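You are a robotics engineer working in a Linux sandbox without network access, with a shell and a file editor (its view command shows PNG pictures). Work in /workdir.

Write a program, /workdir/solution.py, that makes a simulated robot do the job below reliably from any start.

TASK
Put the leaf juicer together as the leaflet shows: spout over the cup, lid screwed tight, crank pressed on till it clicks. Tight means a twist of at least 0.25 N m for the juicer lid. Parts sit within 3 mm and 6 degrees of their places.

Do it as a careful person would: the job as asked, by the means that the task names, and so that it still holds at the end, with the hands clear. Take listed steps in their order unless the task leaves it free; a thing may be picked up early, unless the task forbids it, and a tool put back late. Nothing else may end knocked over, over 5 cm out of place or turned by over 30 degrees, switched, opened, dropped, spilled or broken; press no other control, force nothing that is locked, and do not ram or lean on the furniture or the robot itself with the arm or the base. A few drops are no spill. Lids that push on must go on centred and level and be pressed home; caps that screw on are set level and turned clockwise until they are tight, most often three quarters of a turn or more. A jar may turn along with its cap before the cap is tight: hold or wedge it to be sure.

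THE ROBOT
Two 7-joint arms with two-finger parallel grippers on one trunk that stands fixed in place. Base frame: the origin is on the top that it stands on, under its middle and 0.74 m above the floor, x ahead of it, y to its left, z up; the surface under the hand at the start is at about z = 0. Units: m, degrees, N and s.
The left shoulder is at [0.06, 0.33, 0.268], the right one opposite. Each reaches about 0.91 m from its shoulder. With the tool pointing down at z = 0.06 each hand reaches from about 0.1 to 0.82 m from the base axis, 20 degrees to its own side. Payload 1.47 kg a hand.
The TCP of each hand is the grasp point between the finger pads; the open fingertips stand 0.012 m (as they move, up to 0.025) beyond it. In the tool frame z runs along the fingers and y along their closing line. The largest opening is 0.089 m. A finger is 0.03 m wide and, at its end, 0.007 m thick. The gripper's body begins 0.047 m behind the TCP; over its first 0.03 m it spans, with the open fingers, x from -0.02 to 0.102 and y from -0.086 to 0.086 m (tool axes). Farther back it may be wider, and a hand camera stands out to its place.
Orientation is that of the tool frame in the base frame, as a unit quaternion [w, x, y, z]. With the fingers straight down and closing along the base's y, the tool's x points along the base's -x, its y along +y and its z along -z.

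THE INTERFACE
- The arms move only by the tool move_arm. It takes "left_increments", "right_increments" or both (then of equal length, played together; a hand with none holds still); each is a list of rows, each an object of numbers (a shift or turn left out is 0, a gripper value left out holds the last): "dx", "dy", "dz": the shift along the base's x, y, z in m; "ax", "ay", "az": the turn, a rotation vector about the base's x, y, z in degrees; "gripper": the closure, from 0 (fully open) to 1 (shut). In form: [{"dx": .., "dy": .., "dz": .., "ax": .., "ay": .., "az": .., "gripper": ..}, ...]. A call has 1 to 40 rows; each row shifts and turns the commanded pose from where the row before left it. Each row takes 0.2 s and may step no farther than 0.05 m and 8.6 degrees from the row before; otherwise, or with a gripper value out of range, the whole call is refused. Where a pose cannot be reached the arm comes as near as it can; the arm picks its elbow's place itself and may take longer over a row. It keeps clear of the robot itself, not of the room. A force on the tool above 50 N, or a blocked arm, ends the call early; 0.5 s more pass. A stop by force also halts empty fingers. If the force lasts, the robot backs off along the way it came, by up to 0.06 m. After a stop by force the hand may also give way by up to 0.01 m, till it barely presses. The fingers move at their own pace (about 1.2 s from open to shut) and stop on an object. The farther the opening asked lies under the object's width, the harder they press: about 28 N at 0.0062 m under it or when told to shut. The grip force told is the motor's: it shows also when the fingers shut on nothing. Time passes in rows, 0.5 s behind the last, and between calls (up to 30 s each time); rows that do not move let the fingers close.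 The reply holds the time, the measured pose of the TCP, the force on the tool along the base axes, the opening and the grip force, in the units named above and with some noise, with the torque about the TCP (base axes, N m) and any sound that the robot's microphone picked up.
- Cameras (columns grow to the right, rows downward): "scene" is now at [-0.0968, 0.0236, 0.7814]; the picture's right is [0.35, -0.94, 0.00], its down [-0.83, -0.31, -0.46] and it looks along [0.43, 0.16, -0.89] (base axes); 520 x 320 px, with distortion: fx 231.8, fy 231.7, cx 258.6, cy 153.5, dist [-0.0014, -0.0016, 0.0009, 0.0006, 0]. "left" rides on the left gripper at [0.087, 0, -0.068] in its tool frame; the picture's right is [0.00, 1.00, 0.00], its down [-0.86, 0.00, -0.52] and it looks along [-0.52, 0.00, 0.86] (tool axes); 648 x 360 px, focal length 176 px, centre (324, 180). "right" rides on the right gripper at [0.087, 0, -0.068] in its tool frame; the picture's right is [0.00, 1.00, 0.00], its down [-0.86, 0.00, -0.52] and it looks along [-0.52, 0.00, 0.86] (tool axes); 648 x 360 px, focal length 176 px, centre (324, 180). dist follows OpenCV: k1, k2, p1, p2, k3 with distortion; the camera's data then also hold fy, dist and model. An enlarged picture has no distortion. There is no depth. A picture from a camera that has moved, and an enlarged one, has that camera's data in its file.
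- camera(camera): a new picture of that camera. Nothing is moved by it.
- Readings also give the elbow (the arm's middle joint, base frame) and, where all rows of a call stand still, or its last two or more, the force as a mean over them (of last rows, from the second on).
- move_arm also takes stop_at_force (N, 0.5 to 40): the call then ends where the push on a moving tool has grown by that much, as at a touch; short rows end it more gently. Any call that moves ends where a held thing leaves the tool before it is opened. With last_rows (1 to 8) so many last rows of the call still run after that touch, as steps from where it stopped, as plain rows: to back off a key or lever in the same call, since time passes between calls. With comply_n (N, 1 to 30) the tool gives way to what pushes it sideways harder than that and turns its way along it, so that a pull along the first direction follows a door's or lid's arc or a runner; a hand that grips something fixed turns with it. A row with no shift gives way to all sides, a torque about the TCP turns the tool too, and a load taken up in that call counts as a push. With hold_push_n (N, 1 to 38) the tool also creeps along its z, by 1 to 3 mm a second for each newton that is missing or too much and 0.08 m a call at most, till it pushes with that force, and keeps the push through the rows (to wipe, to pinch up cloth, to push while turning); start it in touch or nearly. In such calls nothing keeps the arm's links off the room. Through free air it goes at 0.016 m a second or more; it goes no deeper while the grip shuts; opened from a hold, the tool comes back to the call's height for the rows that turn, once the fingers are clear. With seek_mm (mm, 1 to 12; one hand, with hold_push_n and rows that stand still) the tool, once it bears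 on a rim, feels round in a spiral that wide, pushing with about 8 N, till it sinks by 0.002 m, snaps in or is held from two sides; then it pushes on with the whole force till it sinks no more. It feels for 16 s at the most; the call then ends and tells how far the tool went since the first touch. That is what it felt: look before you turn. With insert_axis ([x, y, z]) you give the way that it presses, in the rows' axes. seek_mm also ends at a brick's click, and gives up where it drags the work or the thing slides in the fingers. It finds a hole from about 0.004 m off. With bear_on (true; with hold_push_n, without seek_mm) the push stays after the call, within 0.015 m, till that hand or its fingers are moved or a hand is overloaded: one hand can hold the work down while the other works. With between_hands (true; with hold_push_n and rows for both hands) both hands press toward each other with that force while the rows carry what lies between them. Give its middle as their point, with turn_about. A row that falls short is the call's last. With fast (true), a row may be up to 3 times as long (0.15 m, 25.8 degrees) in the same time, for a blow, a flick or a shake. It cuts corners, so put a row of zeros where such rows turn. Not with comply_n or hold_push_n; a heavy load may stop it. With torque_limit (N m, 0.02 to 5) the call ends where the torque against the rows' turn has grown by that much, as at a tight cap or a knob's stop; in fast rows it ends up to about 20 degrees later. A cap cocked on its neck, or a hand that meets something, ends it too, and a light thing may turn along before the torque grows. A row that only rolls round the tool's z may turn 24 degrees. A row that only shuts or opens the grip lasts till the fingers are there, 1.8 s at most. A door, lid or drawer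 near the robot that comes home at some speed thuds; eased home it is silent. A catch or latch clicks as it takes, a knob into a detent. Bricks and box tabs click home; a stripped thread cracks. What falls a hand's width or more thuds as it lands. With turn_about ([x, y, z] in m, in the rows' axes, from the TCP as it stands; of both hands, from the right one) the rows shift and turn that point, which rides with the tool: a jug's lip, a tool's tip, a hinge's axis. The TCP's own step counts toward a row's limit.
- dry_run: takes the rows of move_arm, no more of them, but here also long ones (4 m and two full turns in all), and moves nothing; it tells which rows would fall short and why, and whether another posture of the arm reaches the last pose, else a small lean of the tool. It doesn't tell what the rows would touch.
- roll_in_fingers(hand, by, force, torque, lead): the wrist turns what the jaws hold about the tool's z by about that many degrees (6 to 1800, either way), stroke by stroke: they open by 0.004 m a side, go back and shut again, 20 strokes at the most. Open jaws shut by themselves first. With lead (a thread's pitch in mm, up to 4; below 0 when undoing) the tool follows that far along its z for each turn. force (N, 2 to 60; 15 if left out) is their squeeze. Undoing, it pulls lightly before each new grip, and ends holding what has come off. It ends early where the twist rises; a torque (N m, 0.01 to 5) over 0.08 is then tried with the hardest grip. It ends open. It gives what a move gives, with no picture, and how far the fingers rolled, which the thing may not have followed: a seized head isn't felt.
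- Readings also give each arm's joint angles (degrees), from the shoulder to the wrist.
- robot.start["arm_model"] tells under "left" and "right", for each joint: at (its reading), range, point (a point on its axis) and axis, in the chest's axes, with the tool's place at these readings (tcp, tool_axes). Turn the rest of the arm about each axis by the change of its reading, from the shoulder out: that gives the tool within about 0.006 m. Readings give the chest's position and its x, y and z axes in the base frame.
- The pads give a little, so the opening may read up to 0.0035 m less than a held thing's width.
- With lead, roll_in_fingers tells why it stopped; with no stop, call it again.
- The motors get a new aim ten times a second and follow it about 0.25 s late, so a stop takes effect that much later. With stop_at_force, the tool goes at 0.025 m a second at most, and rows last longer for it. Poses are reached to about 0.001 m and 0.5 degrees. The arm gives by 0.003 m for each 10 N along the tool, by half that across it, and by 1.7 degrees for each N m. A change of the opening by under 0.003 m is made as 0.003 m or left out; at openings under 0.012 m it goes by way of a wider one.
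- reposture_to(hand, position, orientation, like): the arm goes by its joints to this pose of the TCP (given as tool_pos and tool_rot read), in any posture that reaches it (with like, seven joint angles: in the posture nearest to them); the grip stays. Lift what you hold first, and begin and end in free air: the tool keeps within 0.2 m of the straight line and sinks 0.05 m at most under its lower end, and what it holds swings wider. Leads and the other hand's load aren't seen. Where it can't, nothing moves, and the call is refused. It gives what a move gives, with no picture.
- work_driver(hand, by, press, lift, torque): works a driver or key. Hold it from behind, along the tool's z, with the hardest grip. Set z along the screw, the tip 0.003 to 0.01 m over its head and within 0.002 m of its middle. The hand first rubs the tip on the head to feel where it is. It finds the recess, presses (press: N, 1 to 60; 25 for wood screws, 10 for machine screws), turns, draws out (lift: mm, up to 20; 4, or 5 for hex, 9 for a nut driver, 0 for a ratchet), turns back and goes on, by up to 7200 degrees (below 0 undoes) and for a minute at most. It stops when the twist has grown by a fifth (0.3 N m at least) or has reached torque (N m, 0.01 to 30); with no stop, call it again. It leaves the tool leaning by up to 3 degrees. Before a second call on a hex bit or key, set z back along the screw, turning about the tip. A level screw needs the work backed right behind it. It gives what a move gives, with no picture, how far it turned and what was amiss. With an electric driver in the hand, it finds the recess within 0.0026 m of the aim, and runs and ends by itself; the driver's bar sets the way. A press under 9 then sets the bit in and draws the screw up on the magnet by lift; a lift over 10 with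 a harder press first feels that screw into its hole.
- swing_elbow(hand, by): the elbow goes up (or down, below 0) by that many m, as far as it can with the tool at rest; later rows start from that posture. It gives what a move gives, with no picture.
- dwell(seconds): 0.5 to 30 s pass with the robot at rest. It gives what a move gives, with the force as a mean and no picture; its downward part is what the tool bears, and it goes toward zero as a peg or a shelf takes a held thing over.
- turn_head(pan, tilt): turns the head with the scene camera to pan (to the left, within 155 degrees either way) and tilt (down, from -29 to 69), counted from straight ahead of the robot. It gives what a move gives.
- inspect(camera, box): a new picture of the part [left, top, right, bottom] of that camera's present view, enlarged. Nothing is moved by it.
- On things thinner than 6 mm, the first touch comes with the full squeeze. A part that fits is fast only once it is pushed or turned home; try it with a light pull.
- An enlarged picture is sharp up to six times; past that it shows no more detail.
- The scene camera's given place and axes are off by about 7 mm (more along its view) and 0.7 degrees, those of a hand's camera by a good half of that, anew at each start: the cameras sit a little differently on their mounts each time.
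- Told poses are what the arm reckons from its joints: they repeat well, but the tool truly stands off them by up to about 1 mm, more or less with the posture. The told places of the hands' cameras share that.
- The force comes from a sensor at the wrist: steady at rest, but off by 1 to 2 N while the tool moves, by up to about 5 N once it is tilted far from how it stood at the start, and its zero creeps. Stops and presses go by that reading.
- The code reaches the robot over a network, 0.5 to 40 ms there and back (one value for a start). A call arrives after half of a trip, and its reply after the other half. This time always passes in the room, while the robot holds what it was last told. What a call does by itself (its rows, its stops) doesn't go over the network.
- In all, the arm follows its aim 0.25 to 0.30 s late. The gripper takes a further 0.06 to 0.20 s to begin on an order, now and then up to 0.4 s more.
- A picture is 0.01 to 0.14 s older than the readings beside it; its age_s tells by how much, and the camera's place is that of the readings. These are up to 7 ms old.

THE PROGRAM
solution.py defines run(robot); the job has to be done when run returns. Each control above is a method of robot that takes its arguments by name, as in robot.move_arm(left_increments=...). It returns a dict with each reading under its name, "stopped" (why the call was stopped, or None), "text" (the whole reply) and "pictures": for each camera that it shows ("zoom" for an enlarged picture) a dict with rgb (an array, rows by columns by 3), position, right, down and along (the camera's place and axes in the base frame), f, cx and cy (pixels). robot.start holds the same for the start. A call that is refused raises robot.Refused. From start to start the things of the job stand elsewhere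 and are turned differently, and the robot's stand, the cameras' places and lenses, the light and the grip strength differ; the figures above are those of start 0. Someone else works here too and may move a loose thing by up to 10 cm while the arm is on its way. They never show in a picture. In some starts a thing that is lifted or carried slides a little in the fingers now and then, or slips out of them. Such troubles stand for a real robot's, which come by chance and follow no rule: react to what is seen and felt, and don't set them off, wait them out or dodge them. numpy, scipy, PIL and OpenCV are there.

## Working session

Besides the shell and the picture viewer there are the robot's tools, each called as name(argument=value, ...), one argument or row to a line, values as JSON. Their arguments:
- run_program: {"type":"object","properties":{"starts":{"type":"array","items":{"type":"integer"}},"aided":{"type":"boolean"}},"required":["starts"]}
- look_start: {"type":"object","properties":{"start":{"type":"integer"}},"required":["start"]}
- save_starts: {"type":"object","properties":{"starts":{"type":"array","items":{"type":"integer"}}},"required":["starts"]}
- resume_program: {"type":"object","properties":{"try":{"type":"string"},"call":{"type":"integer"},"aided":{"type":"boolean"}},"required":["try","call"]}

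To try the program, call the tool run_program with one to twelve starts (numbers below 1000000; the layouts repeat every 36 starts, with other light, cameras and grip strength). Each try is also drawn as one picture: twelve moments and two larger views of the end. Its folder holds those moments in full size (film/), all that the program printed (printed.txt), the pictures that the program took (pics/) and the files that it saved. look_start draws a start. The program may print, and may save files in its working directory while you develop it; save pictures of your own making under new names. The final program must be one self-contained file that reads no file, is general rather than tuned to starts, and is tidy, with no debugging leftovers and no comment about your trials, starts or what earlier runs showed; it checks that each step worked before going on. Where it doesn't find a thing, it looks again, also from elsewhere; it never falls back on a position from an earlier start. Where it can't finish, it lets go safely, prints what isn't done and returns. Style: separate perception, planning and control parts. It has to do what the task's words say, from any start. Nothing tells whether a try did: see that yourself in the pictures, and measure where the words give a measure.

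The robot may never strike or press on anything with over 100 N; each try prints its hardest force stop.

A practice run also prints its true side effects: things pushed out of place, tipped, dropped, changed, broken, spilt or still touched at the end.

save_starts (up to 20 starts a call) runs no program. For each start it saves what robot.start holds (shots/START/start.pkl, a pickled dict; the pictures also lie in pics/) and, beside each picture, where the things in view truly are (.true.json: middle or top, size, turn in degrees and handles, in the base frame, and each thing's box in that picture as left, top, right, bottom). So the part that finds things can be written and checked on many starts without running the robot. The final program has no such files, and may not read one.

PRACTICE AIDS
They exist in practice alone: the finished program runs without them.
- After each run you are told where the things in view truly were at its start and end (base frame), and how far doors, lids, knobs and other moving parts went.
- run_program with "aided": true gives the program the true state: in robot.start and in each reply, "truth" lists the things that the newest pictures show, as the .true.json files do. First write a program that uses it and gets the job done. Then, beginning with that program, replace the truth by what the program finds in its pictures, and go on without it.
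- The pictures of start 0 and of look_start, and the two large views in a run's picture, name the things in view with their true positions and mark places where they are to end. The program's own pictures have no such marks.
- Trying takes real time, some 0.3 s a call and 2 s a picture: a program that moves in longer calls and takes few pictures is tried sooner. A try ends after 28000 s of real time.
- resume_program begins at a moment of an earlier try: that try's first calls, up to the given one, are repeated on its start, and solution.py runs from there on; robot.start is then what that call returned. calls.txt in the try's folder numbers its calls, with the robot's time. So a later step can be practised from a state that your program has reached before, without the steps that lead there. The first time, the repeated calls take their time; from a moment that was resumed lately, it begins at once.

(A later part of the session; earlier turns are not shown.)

run_program(
  starts=[30,1,5,13,0,6,11,22],
)

```text
start 30: the program ran to its end; ended at 605 s after 435 calls; force stops 0; side effects: none; picture: runs/026_start30/film.png
truly, at the start (base frame, m): juice cup middle [0.297, 0.12, 0.026], turned -16.0 degrees; foam sieve middle [0.087, 0.134, 0.012], turned -136.0 degrees; strainer basket middle [0.36, 0.609, 0.031], turned -109.0 degrees; seal ring middle [0.095, 0.708, 0.005], turned 110.0 degrees; juicer auger middle [0.378, 0.507, 0.053], turned -18.0 degrees; juicer lid middle [0.093, -0.066, 0.022], turned -91.0 degrees; juicer crank middle [0.385, 0.401, 0.011], turned 36.0 degrees; juicer leaflet middle [0.59, 0.269, 0.133], turned -86.0 degrees
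truly, at the end (base frame, m): juice cup middle [0.238, 0.258, 0.038], turned -120.0 degrees; foam sieve middle [0.238, 0.259, 0.062], turned -123.0 degrees; spouted bowl middle [0.239, 0.309, 0.113], turned -90.0 degrees; juicer auger middle [0.239, 0.324, 0.152], turned -33.0 degrees; juicer lid middle [0.239, 0.325, 0.157], turned -25.0 degrees; juicer crank middle [0.239, 0.291, 0.211], turned -90.0 degrees; juicer leaflet middle [0.59, 0.269, 0.133], turned -86.0 degrees
[94] Trouble: the sieve isn't under the hand.
[434] The juicer is put together.
[435] cpu 33.0

start 1: the program ran to its end; ended at 647 s after 458 calls; force stops 0; side effects: none; picture: runs/026_start1/film.png
truly, at the start (base frame, m): juice cup middle [0.168, -0.45, 0.026], turned -176.0 degrees; foam sieve middle [0.394, -0.396, 0.012], turned 148.0 degrees; spouted bowl middle [0.171, -0.214, 0.035], turned -64.0 degrees; strainer basket middle [0.177, -0.033, 0.031], turned -22.0 degrees; seal ring middle [0.204, 0.165, 0.005], turned -83.0 degrees; juicer auger middle [0.406, -0.148, 0.053], turned 13.0 degrees; juicer lid middle [0.262, -0.661, 0.022], turned 85.0 degrees; juicer crank middle [0.401, -0.604, 0.011], turned 121.0 degrees; juicer leaflet middle [0.631, -0.343, 0.133], turned -93.0 degrees
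truly, at the end (base frame, m): juice cup middle [0.238, -0.342, 0.038], turned 168.0 degrees; foam sieve middle [0.237, -0.342, 0.062], turned -152.0 degrees; spouted bowl middle [0.238, -0.291, 0.113], turned -90.0 degrees; strainer basket middle [0.239, -0.275, 0.127], turned -21.0 degrees; seal ring middle [0.239, -0.275, 0.153], turned -47.0 degrees; juicer auger middle [0.239, -0.276, 0.152], turned 148.0 degrees; juicer lid middle [0.238, -0.275, 0.157], turned 160.0 degrees; juicer crank middle [0.239, -0.31, 0.211], turned -89.0 degrees
[249] Trouble: the auger slipped out of the fingers.
[407] Trouble: the crank slipped out of the fingers.
[457] The juicer is put together.
[458] cpu 39.5

start 5: the program ran to its end; ended at 634 s after 453 calls; force stops 0; side effects: none; picture: runs/026_start5/film.png
truly, at the start (base frame, m): juice cup middle [0.093, -0.074, 0.026], turned -159.0 degrees; foam sieve middle [0.03, 0.105, 0.012], turned -71.0 degrees; spouted bowl middle [0.269, -0.179, 0.035], turned 68.0 degrees; strainer basket middle [0.513, -0.088, 0.031], turned 157.0 degrees; seal ring middle [0.368, -0.117, 0.005], turned -23.0 degrees; juicer auger middle [0.378, 0.046, 0.053], turned 78.0 degrees; juicer lid middle [0.109, 0.183, 0.022], turned -130.0 degrees; juicer crank middle [-0.044, 0.254, 0.011], turned 138.0 degrees
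truly, at the end (base frame, m): juice cup middle [0.156, 0.073, 0.038], turned -141.0 degrees; foam sieve middle [0.157, 0.073, 0.062], turned -147.0 degrees; spouted bowl middle [0.191, 0.037, 0.113], turned 136.0 degrees; juicer auger middle [0.202, 0.026, 0.152], turned 50.0 degrees; juicer lid middle [0.203, 0.026, 0.157], turned 177.0 degrees; juicer crank middle [0.178, 0.05, 0.211], turned 135.0 degrees
[403] Trouble: the crank slipped out of the fingers.
[452] The juicer is put together.
[453] cpu 39.4

start 13: the program ran to its end; ended at 572 s after 410 calls; force stops 0; side effects: none; picture: runs/026_start13/film.png
truly, at the start (base frame, m): juice cup middle [0.164, -0.146, 0.026], turned -125.0 degrees; foam sieve middle [-0.014, 0.228, 0.012], turned 169.0 degrees; spouted bowl middle [0.303, 0.078, 0.035], turned -53.0 degrees; seal ring middle [0.356, 0.153, 0.005], turned -48.0 degrees; juicer auger middle [0.47, 0.553, 0.053], turned 49.0 degrees; juicer lid middle [0.08, 0.09, 0.022], turned -172.0 degrees; juicer crank middle [-0.057, 0.067, 0.011], turned 41.0 degrees
truly, at the end (base frame, m): juice cup middle [0.21, 0.227, 0.038], turned 9.0 degrees; foam sieve middle [0.21, 0.227, 0.062], turned -26.0 degrees; spouted bowl middle [0.246, 0.262, 0.113], turned -134.0 degrees; strainer basket middle [0.258, 0.274, 0.127], turned -66.0 degrees; seal ring middle [0.258, 0.274, 0.153], turned 16.0 degrees; juicer auger middle [0.257, 0.273, 0.152], turned 6.0 degrees; juicer lid middle [0.257, 0.274, 0.157], turned 173.0 degrees; juicer crank middle [0.234, 0.25, 0.211], turned -135.0 degrees
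[409] The juicer is put together.
[410] cpu 32.4

start 0: the program ran to its end; ended at 802 s after 604 calls; force stops 0; side effects: none; picture: runs/026_start0/film.png
truly, at the start (base frame, m): juice cup middle [0.521, 0.388, 0.026], turned -133.0 degrees; foam sieve middle [0.701, 0.464, 0.012], turned 28.0 degrees; spouted bowl middle [0.221, 0.184, 0.035], turned 116.0 degrees; strainer basket middle [0.056, 0.203, 0.031], turned -150.0 degrees; seal ring middle [0.44, 0.123, 0.005], turned 13.0 degrees; juicer auger middle [0.332, 0.36, 0.053], turned 9.0 degrees; juicer lid middle [0.425, 0.509, 0.022], turned -156.0 degrees; juicer crank middle [0.563, 0.178, 0.011], turned -4.0 degrees; juicer leaflet middle [0.221, 0.594, 0.133], turned 34.0 degrees
truly, at the end (base frame, m): juice cup middle [0.427, 0.268, 0.038], turned -163.0 degrees; foam sieve middle [0.427, 0.268, 0.062], turned 13.0 degrees; spouted bowl middle [0.392, 0.233, 0.113], turned 45.0 degrees; juicer auger middle [0.381, 0.221, 0.152], turned -94.0 degrees; juicer lid middle [0.381, 0.221, 0.157], turned 154.0 degrees; juicer crank middle [0.405, 0.244, 0.211], turned 45.0 degrees
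[172] Trouble: the basket isn't under the hand.
[274] Trouble: the auger slipped out of the fingers.
[322] Trouble: the auger slipped out of the fingers.
[344] Trouble: the auger slipped out of the fingers.
[365] Trouble: the fingers didn't get round the auger.
[387] Trouble: the auger slipped out of the fingers.
[395] Trouble: neither hand can bring the auger to its place.
[453] Trouble: the lid slipped out of the fingers.
[553] Trouble: the crank slipped out of the fingers.
[603] The juicer is put together.
[604] cpu 65.3

start 6: the program ran to its end; ended at 566 s after 412 calls; force stops 0; side effects: none; picture: runs/026_start6/film.png
truly, at the start (base frame, m): juice cup middle [0.264, -0.458, 0.026], turned -82.0 degrees; foam sieve middle [0.379, -0.416, 0.012], turned 23.0 degrees; spouted bowl middle [0.442, -0.202, 0.035], turned 87.0 degrees; strainer basket middle [0.07, 0.066, 0.031], turned -150.0 degrees; seal ring middle [0.261, 0.077, 0.005], turned 109.0 degrees; juicer auger middle [0.138, -0.077, 0.053], turned 31.0 degrees; juicer lid middle [0.555, -0.25, 0.022], turned 1.0 degrees; juicer crank middle [0.343, -0.574, 0.011], turned 123.0 degrees; juicer leaflet middle [0.563, -0.003, 0.133], turned -41.0 degrees
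truly, at the end (base frame, m): juice cup middle [0.339, -0.285, 0.038], turned -83.0 degrees; foam sieve middle [0.34, -0.285, 0.062], turned 23.0 degrees; spouted bowl middle [0.304, -0.25, 0.113], turned -45.0 degrees; seal ring middle [0.293, -0.238, 0.153], turned 107.0 degrees; juicer auger middle [0.294, -0.239, 0.152], turned -14.0 degrees; juicer lid middle [0.293, -0.238, 0.157], turned 4.0 degrees; juicer crank middle [0.317, -0.262, 0.211], turned -45.0 degrees; juicer leaflet middle [0.563, -0.003, 0.133], turned -41.0 degrees
[55] Trouble: the cup isn't under the hand.
[411] The juicer is put together.
[412] cpu 31.0

start 11: the program ran to its end; ended at 663 s after 464 calls; force stops 0; side effects: none; picture: runs/026_start11/film.png
truly, at the start (base frame, m): juice cup middle [0.282, -0.518, 0.026], turned -109.0 degrees; foam sieve middle [0.515, -0.28, 0.012], turned -84.0 degrees; spouted bowl middle [0.26, -0.067, 0.035], turned 105.0 degrees; strainer basket middle [0.174, -0.011, 0.031], turned -171.0 degrees; seal ring middle [0.25, -0.203, 0.005], turned -146.0 degrees; juicer auger middle [0.366, -0.115, 0.053], turned -104.0 degrees; juicer lid middle [0.548, -0.591, 0.022], turned 21.0 degrees; juicer crank middle [0.165, -0.413, 0.011], turned 164.0 degrees; juicer leaflet middle [0.658, -0.141, 0.133], turned -45.0 degrees
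truly, at the end (base frame, m): juice cup middle [0.339, -0.355, 0.038], turned 25.0 degrees; foam sieve middle [0.339, -0.356, 0.062], turned -98.0 degrees; spouted bowl middle [0.304, -0.32, 0.113], turned -44.0 degrees; juicer auger middle [0.293, -0.309, 0.152], turned -26.0 degrees; juicer lid middle [0.292, -0.309, 0.157], turned 53.0 degrees; juicer crank middle [0.316, -0.333, 0.211], turned -45.0 degrees
[179] Trouble: the seal ring isn't under the hand.
[348] Trouble: neither hand can bring the crank to its place.
[463] The juicer is put together.
[464] cpu 36.7

start 22: the program ran to its end; ended at 933 s after 238 calls; force stops 0; side effects: none; picture: runs/026_start22/film.png
truly, at the start (base frame, m): juice cup middle [0.307, -0.151, 0.026], turned -83.0 degrees; foam sieve middle [0.496, -0.519, 0.012], turned -48.0 degrees; spouted bowl middle [0.114, 0.12, 0.035], turned 80.0 degrees; seal ring middle [0.028, -0.209, 0.005], turned -63.0 degrees; juicer auger middle [-0.022, -0.124, 0.053], turned 162.0 degrees; juicer lid middle [0.404, -0.271, 0.022], turned 62.0 degrees; juicer crank middle [0.562, -0.626, 0.011], turned 33.0 degrees; juicer leaflet middle [0.577, -0.055, 0.133], turned -36.0 degrees
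truly, at the end (base frame, m): juice cup middle [0.268, -0.284, 0.038], turned 160.0 degrees; foam sieve middle [0.268, -0.284, 0.062], turned 12.0 degrees; spouted bowl middle [0.233, -0.249, 0.113], turned -45.0 degrees; seal ring middle [0.028, -0.209, 0.005], turned -63.0 degrees; juicer auger middle [-0.022, -0.124, 0.053], turned 162.0 degrees; juicer lid middle [0.404, -0.271, 0.022], turned 62.0 degrees; juicer crank middle [0.562, -0.626, 0.011], turned 33.0 degrees
[171] Trouble: no hand came to rest over the basket.
[182] Trouble: no hand came to rest over the basket.
[193] Trouble: no hand came to rest over the basket.
[204] Trouble: no hand came to rest over the basket.
[215] Trouble: no hand came to rest over the basket.
[226] Trouble: no hand came to rest over the basket.
[237] Trouble: no hand came to rest over the basket.
[237] Giving up: no hand came to rest over the basket. Not done: put in the basket, put in the seal ring, put in the auger, put in the lid, screw tight the lid, put in the crank, press home the crank.
[238] cpu 686.7
```

```bash
cd /workdir && cp -r src backup/src_v4 && wc -l src/*.py && cat src/10_geometry.py src/20_models.py src/22_things.py
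```

```text
   324 src/10_geometry.py
   105 src/20_models.py
    99 src/22_things.py
    78 src/25_arm.py
    85 src/27_world.py
   189 src/30_views.py
    68 src/35_fit.py
   194 src/40_detect.py
   146 src/45_eyes.py
   216 src/50_routes.py
   293 src/55_grasps.py
   140 src/60_control.py
   486 src/70_job.py
  2423 total
"""Puts the leaf juicer together with two arms.

The parts of the program, in order: geometry, models of the things and of the robot, perception,
planning, control, and the job itself.
"""

import collections
import contextlib
import dataclasses
import functools
import itertools
import math
import re

import cv2
import numpy as np
from scipy.sparse.csgraph import dijkstra
from scipy.spatial.transform import Rotation

MM = 0.001
X_AXIS, Y_AXIS, Z_AXIS = np.eye(3)
SIDES = ("left", "right")


class Trouble(Exception):
    """A step didn't work out."""

    weight = 1   # how much of the patience with a step it uses up


# ======================================================================================
# Geometry: poses are 4 x 4 matrices, lengths are metres, angles are degrees
# ======================================================================================

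def pose(position=(0, 0, 0), rotation=None):
    result = np.eye(4)
    result[:3, 3] = position
    if rotation is not None:
        result[:3, :3] = rotation
    return result


def shift(x=0.0, y=0.0, z=0.0):
    return pose((x, y, z))


def turn(axis, angle):
    return pose(rotation=Rotation.from_rotvec(np.multiply(axis, angle), degrees=True).as_matrix())


def flat_pose(x, y, z=0.0, yaw=0.0):
    """A level pose, or an array of them if any argument is an array."""
    x, y, z, yaw = np.broadcast_arrays(x, y, z, np.radians(yaw))
    result = np.tile(np.eye(4), (*x.shape, 1, 1))
    result[..., :3, 3] = np.stack([x, y, z], -1)
    result[..., 0, 0] = result[..., 1, 1] = np.cos(yaw)
    result[..., 1, 0], result[..., 0, 1] = np.sin(yaw), -np.sin(yaw)
    return result


def inverse(frame):
    return pose(-frame[:3, :3].T @ frame[:3, 3], frame[:3, :3].T)


def apply(frame, points):
    """Points carried by a pose, or by each of an array of poses."""
    if frame.ndim == 2:
        return np.asarray(points) @ frame[:3, :3].T + frame[:3, 3]
    return points @ frame[:, :3, :3].transpose(0, 2, 1) + frame[:, None, :3, 3]


def twist_pose(twist):
    """Pose of a small motion: three shifts, then a rotation vector in radians."""
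    return pose(twist[:3], Rotation.from_rotvec(twist[3:]).as_matrix())


def twist_of(frame):
    return np.r_[frame[:3, 3], Rotation.from_matrix(frame[:3, :3]).as_rotvec()]


def yaw_of(frame):
    return np.degrees(np.arctan2(frame[..., 1, 0], frame[..., 0, 0]))


def tilt_of(frame):
    return np.degrees(np.arccos(np.clip(frame[..., 2, 2], -1, 1)))


def angle_between(first, second):
    return np.degrees(Rotation.from_matrix(first[:3, :3].T @ second[:3, :3]).magnitude())


def distance(first, second):
    return np.linalg.norm(first[:3, 3] - second[:3, 3])


def wrap(angle):
    return (angle + 180.0) % 360.0 - 180.0


def length(vectors):
    return np.sqrt(np.einsum("...i,...i", vectors, vectors))


def unit(vectors):
    return vectors / (length(vectors)[..., None] + 1e-12)


def gaps_between(points, centres, radii):
    """How far each point lies outside each of these balls."""
    squared = length(points)[..., None] ** 2 - 2 * points @ np.swapaxes(centres, -1, -2) + length(centres)[..., None, :] ** 2
    return np.sqrt(abs(squared)) - radii


def grid(*axes):
    """All combinations of the values on these axes, one row each."""
    return np.stack(np.meshgrid(*axes, indexing="ij"), -1).reshape(-1, len(axes))


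def in_batches(function, rows, size):
    """A function's results for many rows, worked out a few at a time to spare memory."""
    return np.concatenate([function(rows[first:first + size]) for first in range(0, len(rows), size)])


class Lathe:
    """A solid of revolution about a line along z, from its (radius, z) profile in mm.

    The profile runs up the outside first. Only the corners listed in `creases` show as edges.
    """

    def __init__(self, profile, paint=None, at=(0, 0), creases=None):
        self.profile, self.paint = np.array(profile, float) * MM, paint
        self.origin = np.array([*at, 0.0]) * MM
        chosen = range(len(profile)) if creases is None else creases
        self.circles = sorted({tuple(self.profile[i]) for i in chosen if self.profile[i, 0] > 0})

    def edges(self, eye, spacing):
        """Points, tangents and outward nudges along the creases and the outline seen from eye."""
        found = []
        for radius, z in self.circles:
            phi = np.linspace(0, 2 * np.pi, int(2 * np.pi * radius / spacing) + 4, endpoint=False)
            radial = np.c_[np.cos(phi), np.sin(phi), 0 * phi]
            found.append((radius * radial + z * Z_AXIS, np.c_[-radial[:, 1], radial[:, 0], 0 * phi], 0 * radial))
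        eye = eye - self.origin
        for (r0, z0), (r1, z1) in zip(self.profile, self.profile[1:]):
            if z1 - z0 < 2 * MM:
                continue
            cosine = (r0 + (r1 - r0) / (z1 - z0) * (eye[2] - z0)) / (np.hypot(*eye[:2]) + 1e-9)
            if abs(cosine) >= 1:
                continue
            count = int((z1 - z0) / spacing) + 1
            share = (np.arange(count)[:, None] + 0.5) / count
            for side in (-1, 1):
                phi = np.arctan2(eye[1], eye[0]) + side * np.arccos(cosine)
                radial = np.array([np.cos(phi), np.sin(phi), 0])
                foot, along = r0 * radial + z0 * Z_AXIS, (r1 - r0) * radial + (z1 - z0) * Z_AXIS
                found.append((foot + share * along, np.tile(unit(along), (count, 1)),
                              np.tile(0.2 * MM * radial, (count, 1))))
        return [(points + self.origin, tangents, nudges) for points, tangents, nudges in found]

    def first_hit(self, starts, rays, beyond):
        """How far each unit ray runs until it meets the surface, farther than `beyond`."""
        starts = starts - self.origin
        nearest = np.full(len(rays), np.inf)
        aa = (rays[:, :2] ** 2).sum(1)
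        ab = (rays[:, :2] * starts[:, :2]).sum(1)
        bb = (starts[:, :2] ** 2).sum(1)
        with np.errstate(divide="ignore", invalid="ignore"):
            for (r0, z0), (r1, z1) in zip(self.profile, self.profile[1:]):
                if abs(z1 - z0) < 1e-7:
                    t = (z0 - starts[:, 2]) / rays[:, 2]
                    squared = aa * t * t + 2 * ab * t + bb
                    hits = [(t, (squared >= min(r0, r1) ** 2) & (squared <= max(r0, r1) ** 2))]
                else:
                    slope = (r1 - r0) / (z1 - z0)
                    width, growth = r0 + slope * (starts[:, 2] - z0), slope * rays[:, 2]
                    a, b = aa - growth ** 2, ab - width * growth
                    root = np.sqrt(b * b - a * (bb - width ** 2))
                    hits = [(t, abs(starts[:, 2] + t * rays[:, 2] - (z0 + z1) / 2) <= abs(z1 - z0) / 2)
                            for t in ((-b - root) / a, (-b + root) / a)]
                for t, inside in hits:
                    nearest = np.where(inside & (t > beyond) & (t < nearest), t, nearest)
        return nearest

    def gap(self, points):
        """How far points lie outside the cylinder round this solid; below zero inside it."""
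        (_, low), (radius, high) = self.profile.min(0), self.profile.max(0)
        aside = length(points[:, :2] - self.origin[:2]) - radius
        above = abs(points[:, 2] - (low + high) / 2) - (high - low) / 2
        return np.hypot(np.maximum(aside, 0), np.maximum(above, 0)) + np.minimum(np.maximum(aside, above), 0)

    def skin(self, spacing):
        points = []
        for (r0, z0), (r1, z1) in zip(self.profile, self.profile[1:]):
            for share in np.linspace(0, 1, int(np.hypot(r1 - r0, z1 - z0) / spacing) + 2):
                radius, z = r0 + share * (r1 - r0), z0 + share * (z1 - z0)
                phi = np.linspace(0, 2 * np.pi, 4 * int(np.pi / 2 * radius / spacing + 1), endpoint=False)
                points.append(np.c_[radius * np.cos(phi), radius * np.sin(phi), z + 0 * phi])
        return np.unique(np.round(np.vstack(points) + self.origin, 6), axis=0)


class Block:
    """A box from its x, y and z spans in mm. Its edges along the axes in `creases` show."""

    def __init__(self, x, y, z, paint=None, creases=""):
        self.low, self.high = np.sort(np.array([x, y, z], float)).T * MM
        self.paint, self.creases = paint, creases

    def edges(self, eye, spacing):
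        lines = [[corner, np.where(np.arange(3) == axis, self.high, corner)]
                 for axis in map("xyz".index, self.creases)
                 for corner in grid(*zip(self.low, self.high)) if corner[axis] == self.low[axis]]
        return Lines(*np.divide(lines, MM)).edges(eye, spacing)

    def first_hit(self, starts, rays, beyond):
        with np.errstate(divide="ignore", invalid="ignore"):
            low, high = (self.low - starts) / rays, (self.high - starts) / rays
            enter, leave = np.minimum(low, high).max(1), np.maximum(low, high).min(1)
        return np.where((leave > enter) & (leave > beyond), np.maximum(enter, beyond), np.inf)

    def gap(self, points):
        outside = np.maximum(self.low - points, points - self.high)
        return length(np.maximum(outside, 0)) + np.minimum(np.maximum.reduce(list(outside.T)), 0)

    def skin(self, spacing):
        points = grid(*[np.linspace(a, b, int((b - a) / spacing) + 2) for a, b in zip(self.low, self.high)])
        return points[((points == self.low) | (points == self.high)).any(1)]


class Balls:
    """Spheres, from their centres and radii in metres."""

    def __init__(self, centres, radii):
        self.centres, self.radii = centres, radii

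    def first_hit(self, starts, rays, beyond):
        along = rays @ self.centres.T - (rays * starts).sum(1, keepdims=True)
        squared = (starts ** 2).sum(1, keepdims=True) - 2 * starts @ self.centres.T + (self.centres ** 2).sum(1)
        inside = along ** 2 - squared + self.radii ** 2
        return np.where((inside > 0) & (along > beyond), along - np.sqrt(abs(inside)), np.inf).min(1)

    def gap(self, points):
        return gaps_between(points, self.centres, self.radii).min(1)

    def skin(self, spacing):
        return np.vstack([self.centres + self.radii[:, None] * way for way in np.r_[np.eye(3), -np.eye(3)]])


class Lines:
    """Straight edges that belong to no solid of their own, as runs of corners in mm."""

    def __init__(self, *runs):
        self.ends = [(np.multiply(a, MM), np.multiply(b, MM)) for run in runs for a, b in zip(run, run[1:])]

    def edges(self, eye, spacing):
        found = []
        for start, end in self.ends:
            count = int(np.linalg.norm(end - start) / spacing) + 1
            points = start + (np.arange(count)[:, None] + 0.5) / count * (end - start)
            found.append((points, np.tile(unit(end - start), (count, 1)), 0 * points))
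        return found

    def skin(self, spacing):
        return np.vstack(self.ends)


class Shape:
    """Solids that move as one. A clear shape hides nothing, not even its own far edges."""

    def __init__(self, *solids, lines=None, clear=False):
        self.solids, self.clear = solids, clear
        self.drawn = solids + ((lines,) if lines else ())

    def first_hit(self, frame, starts, rays, beyond=0.0):
        """For each solid, how far the rays run until they meet it."""
        starts, rays = apply(inverse(frame), starts), rays @ frame[:3, :3]
        starts = np.broadcast_to(starts, rays.shape)
        return np.array([solid.first_hit(starts, rays, beyond) for solid in self.solids])

    def gap(self, frame, points):
        """How far points lie outside the placed shape; far off, it is somewhat less than that."""
        local = apply(inverse(frame), np.reshape(points, (-1, 3)))
        gaps = length(local - self.middle) - self.radius
        near = gaps < 0.15
        if near.any():
            gaps[near] = functools.reduce(np.minimum, [solid.gap(local[near]) for solid in self.solids])
        return gaps.reshape(np.shape(points)[:-1])

    def visible_edges(self, eye, spacing):
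        """Edge points and their tangents that the shape doesn't hide from an eye in its own frame."""
        pieces = [piece for solid in self.drawn for piece in solid.edges(eye, spacing)]
        points, tangents, nudges = map(np.vstack, zip(*pieces))
        if self.clear:
            return points, tangents
        starts = points + nudges
        seen = np.isinf(self.first_hit(np.eye(4), starts, unit(eye - starts), 0.3 * MM)).all(0)
        return points[seen], tangents[seen]

    def sketch(self, eye, count):
        """A small picture of the shape from an eye in its own frame.

        For each cell: a point, which is on the shape if that shows there, its paint, and how many cells away it shows.
        """
        across = unit(np.cross(self.middle - eye, [0.01, 0.02, 1]))
        upward = unit(np.cross(across, self.middle - eye))
        points = self.middle + grid(*[np.linspace(-1.25, 1.25, count) * self.radius] * 2) @ [across, upward]
        rays = unit(points - eye)
        hits = self.first_hit(np.eye(4), eye, rays)
        met = np.isfinite(hits).any(0)
        points[met] = eye + rays[met] * hits.min(0)[met, None]
        away = cv2.distanceTransform((~met).reshape(count, count).astype(np.uint8), cv2.DIST_L2, 3).ravel()
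        return points, np.array([solid.paint for solid in self.solids])[hits.argmin(0)], away

    def skin(self):
        return np.vstack([solid.skin(14 * MM) for solid in self.solids or self.drawn])

    def middle(self):
        return (self.skin.min(0) + self.skin.max(0)) / 2

    def radius(self):
        return np.linalg.norm(self.skin - self.middle, axis=1).max() * 1.03


# ======================================================================================
# Models: the robot's body, the furniture and the juicer's parts (sizes in mm)
# ======================================================================================

WIDEST = 0.0888
TOOL_DOWN = turn(Y_AXIS, 180)
CAMERA_MOUNT = shift(0.087, 0, -0.068) @ turn(Y_AXIS, -31.13) @ turn(Z_AXIS, 90)
ARM_FOOT = Shape(Lathe([(0, 0), (64, 0), (64, 14), (0, 14)]), Lathe([(0, 14), (50, 14), (50, 320), (0, 320)]),
                 Block((-105, 0), (-25, 25), (10, 60)))
ARM_KEEP_OUT = Shape(Lathe([(0, 0), (75, 0), (75, 125), (0, 125)]), Lathe([(0, 125), (66, 125), (66, 320), (0, 320)]),
                     Block((-105, 0), (-25, 25), (10, 60)))
MAST = Shape(Lathe([(0, 0), (50, 0), (50, 88), (0, 88)]), Block((-110, 73), (-26, 26), (88, 107)),
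             Balls(np.linspace((0, 0, 0.11), (-0.14, 0, 0.66), 30), np.full(30, 0.02)))

# Rods that fill out the right arm when it stands straight up: link, both ends measured from the
# shoulder, radius. The left arm is its mirror image.
ARM_RODS = (
    (2, (0, 82, 0), (0, 82, 50), 52),
    (2, (0, 70, 80), (0, 0, 130), 50),
    (2, (0, 0, 130), (0, 0, 190), 48),
    (3, (0, 0, 190), (52, -20, 293), 50),
    (4, (52, 55, 293), (-25, 50, 380), 48),
    (4, (-25, 30, 400), (-25, 0, 450), 46),
    (5, (-25, 0, 450), (-25, 0, 540), 44),
    (5, (-25, 30, 570), (-25, 50, 636), 40),
    (6, (-25, -15, 636), (-101, 0, 636), 42),
    (6, (-101, 0, 610), (-101, 0, 690), 42),
    (7, (-101, 0, 715), (-101, 0, 730), 47),
)


def fingertip(opening):
    """How far the fingertips stand beyond the tool's centre point at this opening."""
    return np.sqrt(0.055 ** 2 - (opening / 2 - 0.0089) ** 2) - 0.03004


@functools.cache
def gripper(opening_mm):
    """The hand with its camera, in the tool's frame."""
    half, tip = opening_mm / 2, fingertip(opening_mm * MM) / MM
    fingers = [Block((-width, width), (side * inner, side * outer), span) for side in (1, -1)
               for width, inner, outer, span in ((16, half, half + 7, (tip - 41, tip)),
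                                                 (9.5, half + 7, half + 14, (tip - 42, tip - 9)),
                                                 (16, half + 3, half + 22, (tip - 62, tip - 36)),
                                                 (8, half + 15, 60 + 0.64 * half, (-88, tip - 52)))]
    return Shape(*fingers, Block((-28, 28), (-53, 53), (-100, -46)), Block((-38, 38), (-50, 50), (-150, -100)),
                 Block((-59, -30), (-17, 17), (-119, -82)), Block((35, 80), (-6, 6), (-126, -85)),
                 Block((74, 111), (-15, 15), (-99, -63)))


def hand_balls(opening):
    """Centres and radii of balls that wrap the hand, in the tool's frame."""
    half, tip = opening / MM / 2, fingertip(opening) / MM
    pairs = [(0, half + 6, tip - 15, 22), (0, half + 14, tip - 46, 26), (0, 0.64 * half + 36, -62, 30), (0, 22, -80, 42)]
    balls = np.array([(x, side * y, z, radius) for x, y, z, radius in pairs for side in (1, -1)]
                     + [(0, 0, -125, 54), (92, 0, -81, 29), (58, 0, -105, 26), (-44, 0, -100, 26)]) * MM
    return balls[:, :3], balls[:, 3]


def finger_outline(opening):
    """The fingers' edges that the hand's own camera sees against the background."""
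    tip, runs = fingertip(opening) / MM, []
    for side in (1, -1):
        for run in ([(16.7, 7.05, -4), (16.7, 7.05, -9)], [(9.4, 13.75, -16), (9.4, 13.75, -34)],
                    [(13, 3.5, 1.3), (13, 6.5, 1.3)], [(9, 0, -2.2), (-9, 0, -2.2)],
                    [(-13.9, 0.15, -7), (-13.9, 0.15, -34)]):
            runs.append([(x, side * (opening / MM / 2 + y), tip + z) for x, y, z in run])
    return Shape(lines=Lines(*runs), clear=True)


def square(half, z):
    return [(half, half, z), (-half, half, z), (-half, -half, z), (half, -half, z), (half, half, z)]


BASE = Shape(
    Block((-60, 116), (-50, 50), (2.2, 9), "pine", "xy"), Block((-57, 113), (-47, 47), (0, 12), "pine"),
    Block((-27, 27), (-27, 27), (12, 78), "pine"),
    *[Block(x, y, (78, 90), "pine") for side in ((19, 27), (-19, -27)) for x, y in ((side, (-27, 27)), ((-27, 27), side))],
    Lathe([(30.8, 12), (30.8, 15.6), (27.05, 15.6), (27.05, 12)], "pine", at=(66.7, 0)),
    *[Lathe([(4.5, 12), (2.9, 14.8), (0, 14.8)], "steel", at=(x, y), creases=[1]) for x in (-48, 104) for y in (-38, 38)],
    lines=Lines(square(27, 90), square(19, 90), square(19, 78), square(27, 12),
                *[[(x, y, 12), (x, y, 90)] for x in (-27, 27) for y in (-27, 27)]))
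CUP = Shape(Lathe([(0, 0), (26, 0), (26, 52), (24.2, 52), (24.6, 2.4), (0, 2.4)], "glass"), clear=True)
SIEVE = Shape(Lathe([(0, 0), (20.2, 0), (22.2, 2.8), (22.2, 3.2), (0, 3.2)], "steel", creases=[1, 2]),
              Lathe([(22.2, 3.2), (22.2, 14), (26.75, 14), (26.75, 24), (23.6, 24), (19.5, 20), (19.5, 3.2)], "orange",
                    creases=range(1, 7)))
BOWL_BODY = Shape(Lathe([(0, 13.5), (26, 13.5), (26, 70), (23.75, 70), (22.5, 68.7), (22.5, 18.4), (0, 18.4)], "white"),
                  Block((-17.85, 17.85), (-17.85, 17.85), (0, 13.5), "white", "xyz"))
SPOUT = Shape(Block((24, 58.2), (-7, 7), (14.5, 16.5), "white"),
              *[Block((24, 58.2), y, (14.5, 25.7), "white", "xy") for y in ((5.2, 7), (-5.2, -7))])
BOWL = Shape(*BOWL_BODY.solids, *SPOUT.solids)
BASKET = Shape(Lathe([(0, 0), (19.8, 0), (21.8, 2), (21.8, 50.5), (21.8, 61), (20.25, 61)], "steel"),
               Lathe([(20.25, 61), (19, 59.7), (19, 2.7), (0, 2.7)], "dim", creases=[1, 2]))
RING = Shape(Lathe([(26, 0), (26, 9.8), (22.75, 9.8), (22.75, 0), (26, 0)], "red"))
AUGER = Shape(Lathe([(0, 0), (15, 0), (17.6, 2.1), (17.6, 50), (13.6, 50), (13.6, 55.4), (0, 55.4)], "brown",
                    creases=[1, 2, 5]),
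              Lathe([(6, 55.4), (6, 103.1), (4.2, 105), (0, 105)], "steel"))
LID = Shape(Lathe([(26.7, 22.5), (26.7, 0), (30.2, 0), (30.2, 25.5), (7, 25.5), (7, 22.5), (26.7, 22.5)], "lime"),
            Lathe([(9.2, 25.5), (9.2, 42.8), (7.4, 42.8), (7.4, 25.5)], "lime", at=(-19.2, 0), creases=[0, 1, 2]))
CRANK = Shape(Lathe([(6.6, 15), (6.6, 0), (11, 0), (11, 19), (9.5, 20.6), (0, 20.6)], "steel", creases=[1, 2, 3, 4]),
              Block((8, 57), (-7.4, 7.4), (0.2, 5.8), "steel", "x"),
              Lathe([(0, 0), (11, 0), (11, 7.3), (0, 7.3)], "steel", at=(65, 0)),
              Lathe([(8.2, 7.3), (11, 12.9), (11, 39.2), (8, 42.2), (0, 42.2)], "black", at=(65, 0)))

# The table's frame lies in the middle of its top, with y toward the wall behind it.
TABLE_HALF = np.array([0.70, 0.43])
TABLE = Shape(lines=Lines([(700, 430, 0), (-700, 430, 0), (-700, -430, 0), (700, -430, 0), (700, 430, 0)]), clear=True)
WALLS = Shape(Block((-1500, 1500), (430, 900), (-100, 1500)), Block((980, 1500), (-1500, 900), (-100, 1500)))
LEAFLET = Shape(Block((-210, 210), (0, 3), (0, 300), "paper", "xz"), Block((75, 195), (-1, 0), (12, 85), "pine", "xz"),
                Block((-195, -115), (-1, 0), (200, 240), "pine"),
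                Block((-210, 210), (3, 165), (90, 140)), Block((-210, 210), (3, 90), (45, 225)))


@dataclasses.dataclass(frozen=True)
class Grip:
    """A way to hold a part, in mm and degrees."""

    width: float
    point: tuple           # where the fingers aim, in the part's frame
    pitch: float = 0       # angle of the fingers to the part's -z
    roll: float = 0        # turn of the hand about the fingers
    past: float = 0        # how far the fingertips go beyond the point
    aside: float = 0       # how far the hand stands off the point along its closing line
    corner: float = 0      # and along its x, so that slanting fingers hold with their lower corners
    spare: float = 16      # how much wider the fingers come on
    bearings: tuple = tuple(range(0, 360, 15))

    def hold(self, bearing):
        """The tool's pose in the part's frame."""
        return (pose(np.multiply(self.point, MM)) @ turn(Z_AXIS, bearing) @ turn(Y_AXIS, self.pitch) @ TOOL_DOWN
                @ turn(Z_AXIS, self.roll) @ pose(np.multiply((self.corner, self.aside, self.past), MM))
                @ shift(z=-fingertip(self.width * MM)))


UPRIGHT = (0, 25, -25)
ALL_ROUND = (*UPRIGHT, 45, -45, 65, -65, 90, -90, 115, -115, 135, -135, 155, -155, 180)


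def grips(width, point, pitches=ALL_ROUND, past=0, **options):
    """Ways to take a round part across. The more they come from the side, the farther they go past its axis."""
    return tuple(Grip(width, point, pitch, past=past * abs(math.sin(math.radians(pitch))), **options) for pitch in pitches)


def end_grips(width, point, **options):
    """Ways to take a lying part by its two ends."""
    return tuple(Grip(width, point, 90, roll, **options) for roll in (90, -90))


@dataclasses.dataclass(eq=False)
class Thing:
    name: str
    shape: Shape
    rests: tuple = ((0, 0),)   # tilt and roll of each way it can lie on the table
    usual: int = 1             # how many of the first rests are usual ones
    plain: bool = False        # whether it looks the same all round its z
    keyed: bool = False        # whether it fits only when turned like the base
    grips: tuple = ()          # those from which it can be fitted
    other_grips: tuple = ()    # those that only serve to put it elsewhere or to turn it over
    seat: tuple = (0, 0)       # x and z in the base's frame at which it comes to rest when put in
    guides: tuple = ()         # the things that it slides over or into, with the z at which it meets each

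    def rest_poses(self):
        tipped = [turn(X_AXIS, tilt) @ turn(Z_AXIS, roll) for tilt, roll in self.rests]
        return [shift(z=-apply(frame, self.shape.skin)[:, 2].min()) @ frame for frame in tipped]

    @property
    def seat_pose(self):
        return shift(self.seat[0] * MM, 0, self.seat[1] * MM)


ANY_WAY_UP = ((0, 0), (90, 0), (180, 0))
leaflet = Thing("leaflet", LEAFLET, rests=((-27.8, 0),))
base = Thing("base", BASE)
cup = Thing("cup", CUP, ANY_WAY_UP, plain=True, seat=(66.7, 12), guides=((base, 15.6),),
            grips=grips(52, (0, 0, 30), UPRIGHT),
            other_grips=grips(52, (0, 0, 28), past=8) + end_grips(52, (0, 0, 26), past=6))
sieve = Thing("sieve", SIEVE, ANY_WAY_UP, plain=True, seat=(66.7, 50), guides=((base, 64),),
              grips=grips(53.5, (0, 0, 15), UPRIGHT),
              other_grips=grips(53.5, (0, 0, 15), (45, -45, 90, -90), past=6) + grips(44.4, (0, 0, 11), ALL_ROUND[-5:]))
bowl = Thing("bowl", BOWL, ((0, 0), (90, -20), (90, 200), (180, 0)), keyed=True, seat=(0, 78), guides=((base, 90),),
             grips=grips(52, (0, 0, 46), UPRIGHT, bearings=tuple(range(90, 271, 15))),
             other_grips=grips(52, (0, 0, 49), past=7) + grips(52, (0, 0, 34), ALL_ROUND[-7:], past=7))
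basket = Thing("basket", BASKET, ANY_WAY_UP, plain=True, seat=(0, 97), guides=((bowl, 148),),
               grips=(Grip(43.6, (0, 0, 52)), *grips(43.6, (0, 0, 48), UPRIGHT[1:])),
               other_grips=grips(43.6, (0, 0, 31), past=8) + end_grips(61, (0, 0, 30.5), past=4))
ring = Thing("seal ring", RING, plain=True, seat=(0, 148), guides=((basket, 158),),
             grips=tuple(Grip(8.5, (0, 0, 5.5), aside=aside, spare=10.5) for aside in (21.5, -21.5)),
             other_grips=tuple(Grip(8.5, (0, 0, 2.5), pitch, aside=aside, corner=math.copysign(15, pitch), spare=10.5)
                               for pitch in (45, 25, -25) for aside in (21.5, -21.5)))
auger = Thing("auger", AUGER, ((0, 0), (90, 0)), plain=True, seat=(0, 99.5), guides=((basket, 158),),
              grips=grips(12, (0, 0, 76), UPRIGHT),
              other_grips=grips(12, (0, 0, 80), ALL_ROUND[3:], past=5) + grips(35.2, (0, 0, 30), past=5))
lid = Thing("lid", LID, ((0, 0), (157, -90), (90, 90)), seat=(0, 144), guides=((auger, 205), (ring, 158), (bowl, 148)),
            grips=(Grip(60.4, (0, 0, 9)),), other_grips=grips(60.4, (0, 0, 12), past=6))
crank = Thing("crank", CRANK, ((90, 0), (-90, 0), (0, 0)), usual=2, keyed=True, seat=(0, 191.5), guides=((auger, 205),),
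              grips=(Grip(22, (0, 0, 4), bearings=(0, 180)),),
              other_grips=grips(22, (65, 0, 28), past=3) + end_grips(20.6, (0, 0, 10.3), past=2)
              + end_grips(42.2, (65, 0, 21.1), past=2))
HUB_PRESS = Grip(0, (0, 0, 20.6), past=-4, spare=0)
PARTS = (cup, sieve, bowl, basket, ring, auger, lid, crank)
SEARCH_ORDER = (lid, sieve, ring, auger, bowl, cup, basket, crank)   # those that could pass for others come last
```

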